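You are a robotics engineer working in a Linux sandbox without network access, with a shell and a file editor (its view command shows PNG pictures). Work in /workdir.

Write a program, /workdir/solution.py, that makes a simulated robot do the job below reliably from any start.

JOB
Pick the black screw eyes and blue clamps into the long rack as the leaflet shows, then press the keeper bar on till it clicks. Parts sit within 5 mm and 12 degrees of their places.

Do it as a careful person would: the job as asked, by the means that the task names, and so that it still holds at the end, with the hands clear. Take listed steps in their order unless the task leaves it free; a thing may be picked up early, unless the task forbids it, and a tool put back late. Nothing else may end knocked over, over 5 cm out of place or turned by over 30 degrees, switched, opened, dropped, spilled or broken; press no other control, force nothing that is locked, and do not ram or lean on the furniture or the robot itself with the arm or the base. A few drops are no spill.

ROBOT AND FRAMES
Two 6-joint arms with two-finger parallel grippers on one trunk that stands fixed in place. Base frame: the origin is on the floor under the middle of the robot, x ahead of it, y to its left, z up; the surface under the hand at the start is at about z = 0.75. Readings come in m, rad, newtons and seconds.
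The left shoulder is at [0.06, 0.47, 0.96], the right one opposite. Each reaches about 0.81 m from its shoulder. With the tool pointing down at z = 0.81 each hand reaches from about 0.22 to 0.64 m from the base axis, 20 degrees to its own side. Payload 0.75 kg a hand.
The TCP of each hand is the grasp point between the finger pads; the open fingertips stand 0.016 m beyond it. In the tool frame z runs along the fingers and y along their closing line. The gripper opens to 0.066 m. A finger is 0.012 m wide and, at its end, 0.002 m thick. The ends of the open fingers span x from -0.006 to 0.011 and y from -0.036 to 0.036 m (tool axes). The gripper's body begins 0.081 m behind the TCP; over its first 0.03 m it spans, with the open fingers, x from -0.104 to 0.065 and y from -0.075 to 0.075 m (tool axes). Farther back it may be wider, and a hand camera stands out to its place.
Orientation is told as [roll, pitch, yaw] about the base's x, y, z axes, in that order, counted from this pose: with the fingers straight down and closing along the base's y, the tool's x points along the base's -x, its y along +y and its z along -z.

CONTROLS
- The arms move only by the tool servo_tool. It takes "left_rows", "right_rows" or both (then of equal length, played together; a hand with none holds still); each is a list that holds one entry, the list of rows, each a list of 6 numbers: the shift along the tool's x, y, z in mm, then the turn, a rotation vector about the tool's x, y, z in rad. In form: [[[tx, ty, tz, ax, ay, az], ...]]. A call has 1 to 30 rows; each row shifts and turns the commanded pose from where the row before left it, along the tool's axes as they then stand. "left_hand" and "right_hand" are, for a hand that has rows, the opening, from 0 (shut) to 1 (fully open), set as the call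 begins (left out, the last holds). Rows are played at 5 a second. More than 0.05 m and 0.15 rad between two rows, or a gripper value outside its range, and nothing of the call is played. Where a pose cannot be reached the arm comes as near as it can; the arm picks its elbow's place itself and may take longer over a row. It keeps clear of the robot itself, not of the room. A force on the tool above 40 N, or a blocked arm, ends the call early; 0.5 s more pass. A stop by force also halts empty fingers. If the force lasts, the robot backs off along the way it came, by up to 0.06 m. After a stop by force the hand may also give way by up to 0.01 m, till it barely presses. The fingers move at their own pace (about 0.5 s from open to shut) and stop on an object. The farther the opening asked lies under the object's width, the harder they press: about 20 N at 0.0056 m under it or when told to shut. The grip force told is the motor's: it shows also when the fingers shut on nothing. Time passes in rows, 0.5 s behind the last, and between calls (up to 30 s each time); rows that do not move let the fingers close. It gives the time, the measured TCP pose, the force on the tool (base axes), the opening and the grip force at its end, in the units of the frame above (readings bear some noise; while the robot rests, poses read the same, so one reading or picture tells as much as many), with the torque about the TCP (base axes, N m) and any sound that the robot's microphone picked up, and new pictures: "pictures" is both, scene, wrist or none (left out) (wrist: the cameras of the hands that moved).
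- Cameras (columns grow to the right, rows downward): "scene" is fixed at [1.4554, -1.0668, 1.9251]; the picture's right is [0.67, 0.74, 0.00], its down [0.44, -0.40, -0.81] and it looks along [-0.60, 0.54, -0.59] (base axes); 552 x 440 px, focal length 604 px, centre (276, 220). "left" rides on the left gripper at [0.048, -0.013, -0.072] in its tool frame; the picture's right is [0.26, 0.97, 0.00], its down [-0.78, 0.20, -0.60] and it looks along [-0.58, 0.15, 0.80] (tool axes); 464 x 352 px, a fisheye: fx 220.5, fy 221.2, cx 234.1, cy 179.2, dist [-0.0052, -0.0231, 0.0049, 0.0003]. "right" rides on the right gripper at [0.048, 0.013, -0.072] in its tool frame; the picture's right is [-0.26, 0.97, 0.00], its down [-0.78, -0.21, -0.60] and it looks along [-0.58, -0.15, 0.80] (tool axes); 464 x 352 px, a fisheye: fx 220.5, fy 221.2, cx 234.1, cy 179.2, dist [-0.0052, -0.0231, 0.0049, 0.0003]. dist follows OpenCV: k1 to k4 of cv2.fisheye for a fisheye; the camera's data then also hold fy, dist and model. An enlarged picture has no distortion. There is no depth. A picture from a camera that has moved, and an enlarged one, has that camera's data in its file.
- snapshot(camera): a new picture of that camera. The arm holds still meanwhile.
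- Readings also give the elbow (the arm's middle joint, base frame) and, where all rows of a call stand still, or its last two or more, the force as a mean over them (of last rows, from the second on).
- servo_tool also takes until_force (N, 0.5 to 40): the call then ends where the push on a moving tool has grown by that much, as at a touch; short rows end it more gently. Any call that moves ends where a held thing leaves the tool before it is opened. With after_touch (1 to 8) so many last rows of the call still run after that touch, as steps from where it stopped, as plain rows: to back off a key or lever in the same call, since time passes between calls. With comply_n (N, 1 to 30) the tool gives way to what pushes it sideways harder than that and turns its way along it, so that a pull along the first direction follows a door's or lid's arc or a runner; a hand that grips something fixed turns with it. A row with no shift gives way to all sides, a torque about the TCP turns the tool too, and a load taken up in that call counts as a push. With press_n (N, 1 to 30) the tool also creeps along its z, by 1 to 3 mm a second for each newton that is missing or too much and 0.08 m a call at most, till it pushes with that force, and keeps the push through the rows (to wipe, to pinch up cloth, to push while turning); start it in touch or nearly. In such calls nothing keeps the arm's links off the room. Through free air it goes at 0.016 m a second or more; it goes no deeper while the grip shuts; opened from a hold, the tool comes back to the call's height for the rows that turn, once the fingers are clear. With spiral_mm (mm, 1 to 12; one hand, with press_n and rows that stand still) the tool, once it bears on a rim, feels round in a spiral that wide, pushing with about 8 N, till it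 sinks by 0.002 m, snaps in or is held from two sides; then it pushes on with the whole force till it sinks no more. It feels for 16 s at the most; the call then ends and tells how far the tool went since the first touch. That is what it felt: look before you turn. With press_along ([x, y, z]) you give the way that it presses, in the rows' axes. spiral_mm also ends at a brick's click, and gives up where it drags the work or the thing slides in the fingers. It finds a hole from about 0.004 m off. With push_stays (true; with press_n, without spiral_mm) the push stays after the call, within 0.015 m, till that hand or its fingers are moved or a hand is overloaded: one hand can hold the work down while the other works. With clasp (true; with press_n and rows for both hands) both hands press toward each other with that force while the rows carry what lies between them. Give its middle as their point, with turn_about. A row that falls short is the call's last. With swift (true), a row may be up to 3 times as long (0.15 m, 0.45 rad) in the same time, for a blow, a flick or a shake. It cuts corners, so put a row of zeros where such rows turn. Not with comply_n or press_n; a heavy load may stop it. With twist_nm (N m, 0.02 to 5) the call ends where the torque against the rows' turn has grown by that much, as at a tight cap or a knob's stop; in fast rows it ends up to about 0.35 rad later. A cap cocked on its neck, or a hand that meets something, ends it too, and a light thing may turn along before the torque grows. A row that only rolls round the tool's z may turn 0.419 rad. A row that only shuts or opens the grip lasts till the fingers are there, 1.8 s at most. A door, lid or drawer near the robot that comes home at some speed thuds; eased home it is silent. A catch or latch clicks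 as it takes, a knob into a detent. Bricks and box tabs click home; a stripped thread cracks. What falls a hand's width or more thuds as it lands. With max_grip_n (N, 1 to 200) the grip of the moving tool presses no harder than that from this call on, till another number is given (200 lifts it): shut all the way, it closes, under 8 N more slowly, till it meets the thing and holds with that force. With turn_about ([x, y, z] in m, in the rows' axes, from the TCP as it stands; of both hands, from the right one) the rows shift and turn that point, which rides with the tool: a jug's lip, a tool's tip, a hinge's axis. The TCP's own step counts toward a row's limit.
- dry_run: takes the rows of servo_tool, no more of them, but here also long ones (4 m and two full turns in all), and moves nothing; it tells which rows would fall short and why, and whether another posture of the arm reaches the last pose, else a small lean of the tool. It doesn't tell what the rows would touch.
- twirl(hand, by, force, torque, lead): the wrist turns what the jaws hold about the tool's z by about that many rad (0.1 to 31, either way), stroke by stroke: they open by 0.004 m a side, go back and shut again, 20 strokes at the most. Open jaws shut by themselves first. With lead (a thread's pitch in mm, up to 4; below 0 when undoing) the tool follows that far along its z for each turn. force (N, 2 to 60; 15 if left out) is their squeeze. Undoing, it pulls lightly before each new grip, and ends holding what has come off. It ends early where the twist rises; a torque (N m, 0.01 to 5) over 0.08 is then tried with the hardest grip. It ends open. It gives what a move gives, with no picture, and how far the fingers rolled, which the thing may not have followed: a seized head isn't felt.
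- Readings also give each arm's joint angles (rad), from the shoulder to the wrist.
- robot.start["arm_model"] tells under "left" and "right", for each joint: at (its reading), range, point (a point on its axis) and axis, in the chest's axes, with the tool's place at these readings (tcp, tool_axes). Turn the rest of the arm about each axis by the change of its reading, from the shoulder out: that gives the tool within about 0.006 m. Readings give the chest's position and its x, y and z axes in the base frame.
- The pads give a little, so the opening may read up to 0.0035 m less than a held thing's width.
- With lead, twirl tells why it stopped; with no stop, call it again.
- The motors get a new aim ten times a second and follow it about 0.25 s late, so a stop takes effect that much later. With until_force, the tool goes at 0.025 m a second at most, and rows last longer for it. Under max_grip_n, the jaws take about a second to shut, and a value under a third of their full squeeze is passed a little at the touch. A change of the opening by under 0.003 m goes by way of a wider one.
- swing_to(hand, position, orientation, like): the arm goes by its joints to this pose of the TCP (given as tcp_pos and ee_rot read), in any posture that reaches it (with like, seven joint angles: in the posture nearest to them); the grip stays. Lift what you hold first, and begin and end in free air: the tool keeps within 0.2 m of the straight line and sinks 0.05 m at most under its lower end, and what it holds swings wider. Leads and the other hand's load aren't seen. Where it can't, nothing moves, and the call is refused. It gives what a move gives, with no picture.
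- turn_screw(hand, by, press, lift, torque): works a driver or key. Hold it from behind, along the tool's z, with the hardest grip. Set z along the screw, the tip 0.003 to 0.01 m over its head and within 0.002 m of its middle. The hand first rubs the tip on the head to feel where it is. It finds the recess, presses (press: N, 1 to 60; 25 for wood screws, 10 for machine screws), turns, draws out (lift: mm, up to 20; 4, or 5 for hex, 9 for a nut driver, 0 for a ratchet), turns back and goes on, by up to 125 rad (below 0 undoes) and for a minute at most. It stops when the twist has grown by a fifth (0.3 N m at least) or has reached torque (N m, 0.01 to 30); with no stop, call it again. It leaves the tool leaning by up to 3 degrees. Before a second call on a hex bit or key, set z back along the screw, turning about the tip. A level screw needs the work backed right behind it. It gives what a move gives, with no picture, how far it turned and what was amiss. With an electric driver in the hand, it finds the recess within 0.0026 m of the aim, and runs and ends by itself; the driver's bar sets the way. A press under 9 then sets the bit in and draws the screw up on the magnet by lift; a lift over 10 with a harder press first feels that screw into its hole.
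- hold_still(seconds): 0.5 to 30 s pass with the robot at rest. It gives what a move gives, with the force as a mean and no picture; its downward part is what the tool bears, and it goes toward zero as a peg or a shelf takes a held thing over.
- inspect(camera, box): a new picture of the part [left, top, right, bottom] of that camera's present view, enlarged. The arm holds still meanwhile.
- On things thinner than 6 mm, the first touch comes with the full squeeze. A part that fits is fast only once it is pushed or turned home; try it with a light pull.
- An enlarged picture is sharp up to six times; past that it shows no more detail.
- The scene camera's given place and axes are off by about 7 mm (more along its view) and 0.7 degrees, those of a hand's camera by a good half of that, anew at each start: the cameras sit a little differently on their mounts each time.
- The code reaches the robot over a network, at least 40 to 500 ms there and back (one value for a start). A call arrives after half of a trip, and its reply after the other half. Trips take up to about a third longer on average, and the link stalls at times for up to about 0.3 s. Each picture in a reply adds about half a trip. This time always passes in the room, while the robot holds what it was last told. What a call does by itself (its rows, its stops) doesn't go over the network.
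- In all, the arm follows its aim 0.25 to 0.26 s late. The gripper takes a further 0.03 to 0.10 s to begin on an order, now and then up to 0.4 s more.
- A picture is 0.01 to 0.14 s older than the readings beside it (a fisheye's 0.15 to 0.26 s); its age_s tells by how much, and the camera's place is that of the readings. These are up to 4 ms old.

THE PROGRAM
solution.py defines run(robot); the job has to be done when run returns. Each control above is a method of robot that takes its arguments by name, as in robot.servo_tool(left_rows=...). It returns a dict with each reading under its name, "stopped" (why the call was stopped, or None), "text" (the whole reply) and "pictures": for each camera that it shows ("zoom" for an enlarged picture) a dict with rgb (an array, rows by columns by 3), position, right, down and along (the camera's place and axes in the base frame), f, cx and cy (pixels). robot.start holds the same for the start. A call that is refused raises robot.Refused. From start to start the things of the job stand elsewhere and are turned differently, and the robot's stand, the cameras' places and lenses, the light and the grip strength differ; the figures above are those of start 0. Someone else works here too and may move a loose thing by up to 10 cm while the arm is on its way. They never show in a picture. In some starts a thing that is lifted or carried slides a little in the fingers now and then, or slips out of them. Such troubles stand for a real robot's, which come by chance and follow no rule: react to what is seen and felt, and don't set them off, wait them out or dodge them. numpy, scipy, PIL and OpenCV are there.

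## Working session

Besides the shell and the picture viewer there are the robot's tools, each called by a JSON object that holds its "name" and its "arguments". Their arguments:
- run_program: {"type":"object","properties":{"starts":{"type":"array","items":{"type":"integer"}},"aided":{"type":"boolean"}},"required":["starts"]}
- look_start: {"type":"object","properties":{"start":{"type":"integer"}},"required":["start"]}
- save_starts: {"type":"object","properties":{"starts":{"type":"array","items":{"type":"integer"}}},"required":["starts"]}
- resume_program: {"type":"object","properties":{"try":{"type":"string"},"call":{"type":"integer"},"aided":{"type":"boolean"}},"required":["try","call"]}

Start 0 reads:
time: 0.0
left_tcp_pos: [0.3488, 0.2319, 1.0731]
left_ee_rot: [0.014, 0.016, 0.0]
left_contact_force: [0.2, 0.2, -0.4]
left_wrist_torque: [-0.03, -0.02, 0.05]
left_gripper_width: 0.066
left_grasp_force: 0.1
left_joint angles: [0.689, 0.065, 0.0, 1.449, 0.0, 1.649, 0.688]
left_elbow: [0.1184, 0.4208, 1.2553]
right_tcp_pos: [0.2776, -0.0826, 1.0494]
right_ee_rot: [-0.017, 0.007, 0.005]
right_contact_force: [-0.4, -0.7, -0.6]
right_wrist_torque: [0.01, -0.01, -0.03]
right_gripper_width: 0.0659
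right_grasp_force: 0.0
right_joint angles: [1.059, 0.312, 0.0, 1.185, -0.002, 1.663, 1.054]
right_elbow: [0.136, -0.3389, 1.227]
chest position: [0.0001, 0.0, 0.96]
chest axes: [[1.0, 0.0, 0.0], [0.0, 1.0, 0.0], [0.0, 0.0, 1.0]]
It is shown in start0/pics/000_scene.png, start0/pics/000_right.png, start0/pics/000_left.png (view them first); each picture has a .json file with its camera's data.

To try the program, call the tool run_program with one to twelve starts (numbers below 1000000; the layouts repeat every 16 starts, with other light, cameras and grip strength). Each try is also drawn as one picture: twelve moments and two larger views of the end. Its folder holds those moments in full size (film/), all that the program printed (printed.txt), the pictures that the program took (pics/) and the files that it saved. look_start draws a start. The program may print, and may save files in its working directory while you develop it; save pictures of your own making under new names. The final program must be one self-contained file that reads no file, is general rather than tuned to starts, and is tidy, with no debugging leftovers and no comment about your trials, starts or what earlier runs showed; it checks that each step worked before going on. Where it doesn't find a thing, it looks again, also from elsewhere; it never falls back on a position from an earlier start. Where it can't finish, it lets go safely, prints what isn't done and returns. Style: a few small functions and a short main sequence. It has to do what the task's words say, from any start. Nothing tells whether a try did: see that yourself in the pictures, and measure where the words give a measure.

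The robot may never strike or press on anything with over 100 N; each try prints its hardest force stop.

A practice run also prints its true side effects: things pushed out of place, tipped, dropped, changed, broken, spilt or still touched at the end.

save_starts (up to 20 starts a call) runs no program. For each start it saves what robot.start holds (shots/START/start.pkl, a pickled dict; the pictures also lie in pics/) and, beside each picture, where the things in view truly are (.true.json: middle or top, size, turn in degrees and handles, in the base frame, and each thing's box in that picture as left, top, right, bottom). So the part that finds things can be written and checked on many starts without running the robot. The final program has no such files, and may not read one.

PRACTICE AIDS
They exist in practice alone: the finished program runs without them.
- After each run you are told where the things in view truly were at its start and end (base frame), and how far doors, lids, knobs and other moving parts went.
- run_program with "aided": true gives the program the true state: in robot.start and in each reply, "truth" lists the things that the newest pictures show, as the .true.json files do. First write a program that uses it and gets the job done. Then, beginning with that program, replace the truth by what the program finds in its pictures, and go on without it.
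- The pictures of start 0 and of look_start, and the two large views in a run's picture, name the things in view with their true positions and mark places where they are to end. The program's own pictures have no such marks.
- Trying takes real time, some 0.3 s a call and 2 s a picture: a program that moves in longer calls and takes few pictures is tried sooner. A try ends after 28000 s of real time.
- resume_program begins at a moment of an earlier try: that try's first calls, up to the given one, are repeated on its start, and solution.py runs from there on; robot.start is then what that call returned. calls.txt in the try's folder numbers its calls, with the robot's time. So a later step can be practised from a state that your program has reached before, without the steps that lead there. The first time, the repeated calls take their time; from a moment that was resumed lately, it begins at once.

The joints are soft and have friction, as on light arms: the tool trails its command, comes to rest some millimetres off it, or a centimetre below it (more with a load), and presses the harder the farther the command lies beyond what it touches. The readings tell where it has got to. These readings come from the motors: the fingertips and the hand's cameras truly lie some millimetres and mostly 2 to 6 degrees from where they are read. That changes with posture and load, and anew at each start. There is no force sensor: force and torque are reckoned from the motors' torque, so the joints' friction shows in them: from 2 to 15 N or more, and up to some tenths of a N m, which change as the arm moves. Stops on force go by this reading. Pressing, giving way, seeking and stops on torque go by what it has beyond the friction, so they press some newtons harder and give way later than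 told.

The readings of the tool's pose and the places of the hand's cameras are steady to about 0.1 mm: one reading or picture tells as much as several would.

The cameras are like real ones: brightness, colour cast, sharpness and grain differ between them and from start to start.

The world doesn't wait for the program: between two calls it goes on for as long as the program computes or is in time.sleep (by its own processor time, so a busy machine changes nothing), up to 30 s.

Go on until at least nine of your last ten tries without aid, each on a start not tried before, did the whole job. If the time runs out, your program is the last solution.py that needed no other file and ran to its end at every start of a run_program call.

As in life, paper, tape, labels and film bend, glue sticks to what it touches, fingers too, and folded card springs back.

```bash
cd /workdir; ls -laR . | head -50; cat start0/pics/*.json
```

```text
.:
total 16
drwxr-xr-x  4 agent agent 4096 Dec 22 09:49 .
drwxr-xr-x 22 root  root  4096 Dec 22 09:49 ..
drwxr-xr-x  2 agent agent 4096 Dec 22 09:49 pics
drwxr-xr-x  3 agent agent 4096 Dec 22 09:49 start0

./pics:
total 8
drwxr-xr-x 2 agent agent 4096 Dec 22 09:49 .
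drwxr-xr-x 4 agent agent 4096 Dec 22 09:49 ..

./start0:
total 12
drwxr-xr-x 3 agent agent 4096 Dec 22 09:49 .
drwxr-xr-x 4 agent agent 4096 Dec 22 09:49 ..
drwxr-xr-x 2 agent agent 4096 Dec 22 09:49 pics

./start0/pics:
total 840
drwxr-xr-x 2 agent agent   4096 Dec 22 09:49 .
drwxr-xr-x 3 agent agent   4096 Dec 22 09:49 ..
-rw-r--r-- 1 agent agent    273 Jan  1  1970 000_left.json
-rw-r--r-- 1 agent agent 224467 Jan  1  1970 000_left.png
-rw-r--r-- 1 agent agent    277 Jan  1  1970 000_right.json
-rw-r--r-- 1 agent agent 227954 Jan  1  1970 000_right.png
-rw-r--r-- 1 agent agent    198 Jan  1  1970 000_scene.json
-rw-r--r-- 1 agent agent 384254 Jan  1  1970 000_scene.png
{"position": [0.3018, 0.2186, 1.1463], "right": [-0.2544, 0.967, 0.019], "down": [0.7848, 0.1949, 0.5882], "along": [0.5651, 0.1645, -0.8085], "f": 220.5, "cx": 234.1, "cy": 179.2, "fy": 221.2, "dist": [-0.0052, -0.0231, 0.0049, 0.0003], "model": "fisheye", "age_s": 0.199}{"position": [0.2292, -0.069, 1.1226], "right": [0.2513, 0.9678, -0.0176], "down": [0.7814, -0.1921, 0.5936], "along": [0.5711, -0.1629, -0.8046], "f": 220.5, "cx": 234.1, "cy": 179.2, "fy": 221.2, "dist": [-0.0052, -0.0231, 0.0049, 0.0003], "model": "fisheye", "age_s": 0.166}{"position": [1.4554, -1.0668, 1.9251], "right": [0.6688, 0.7435, 0.0], "down": [0.4406, -0.3963, -0.8055], "along": [-0.5989, 0.5387, -0.5926], "f": 604.4, "cx": 276.0, "cy": 220.0, "age_s": 0.114}
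```

View /workdir/start0/pics/000_scene.png

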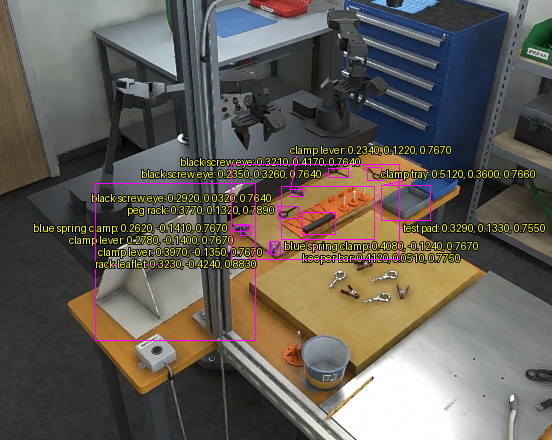

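View /workdir/start0/pics/000_right.png

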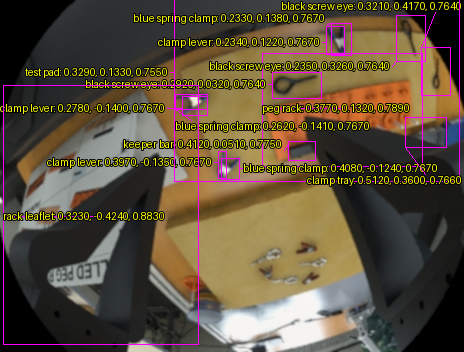

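View /workdir/start0/pics/000_left.png

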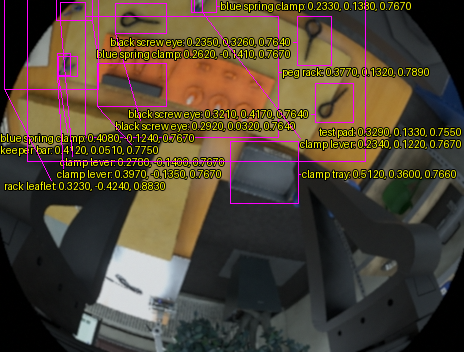

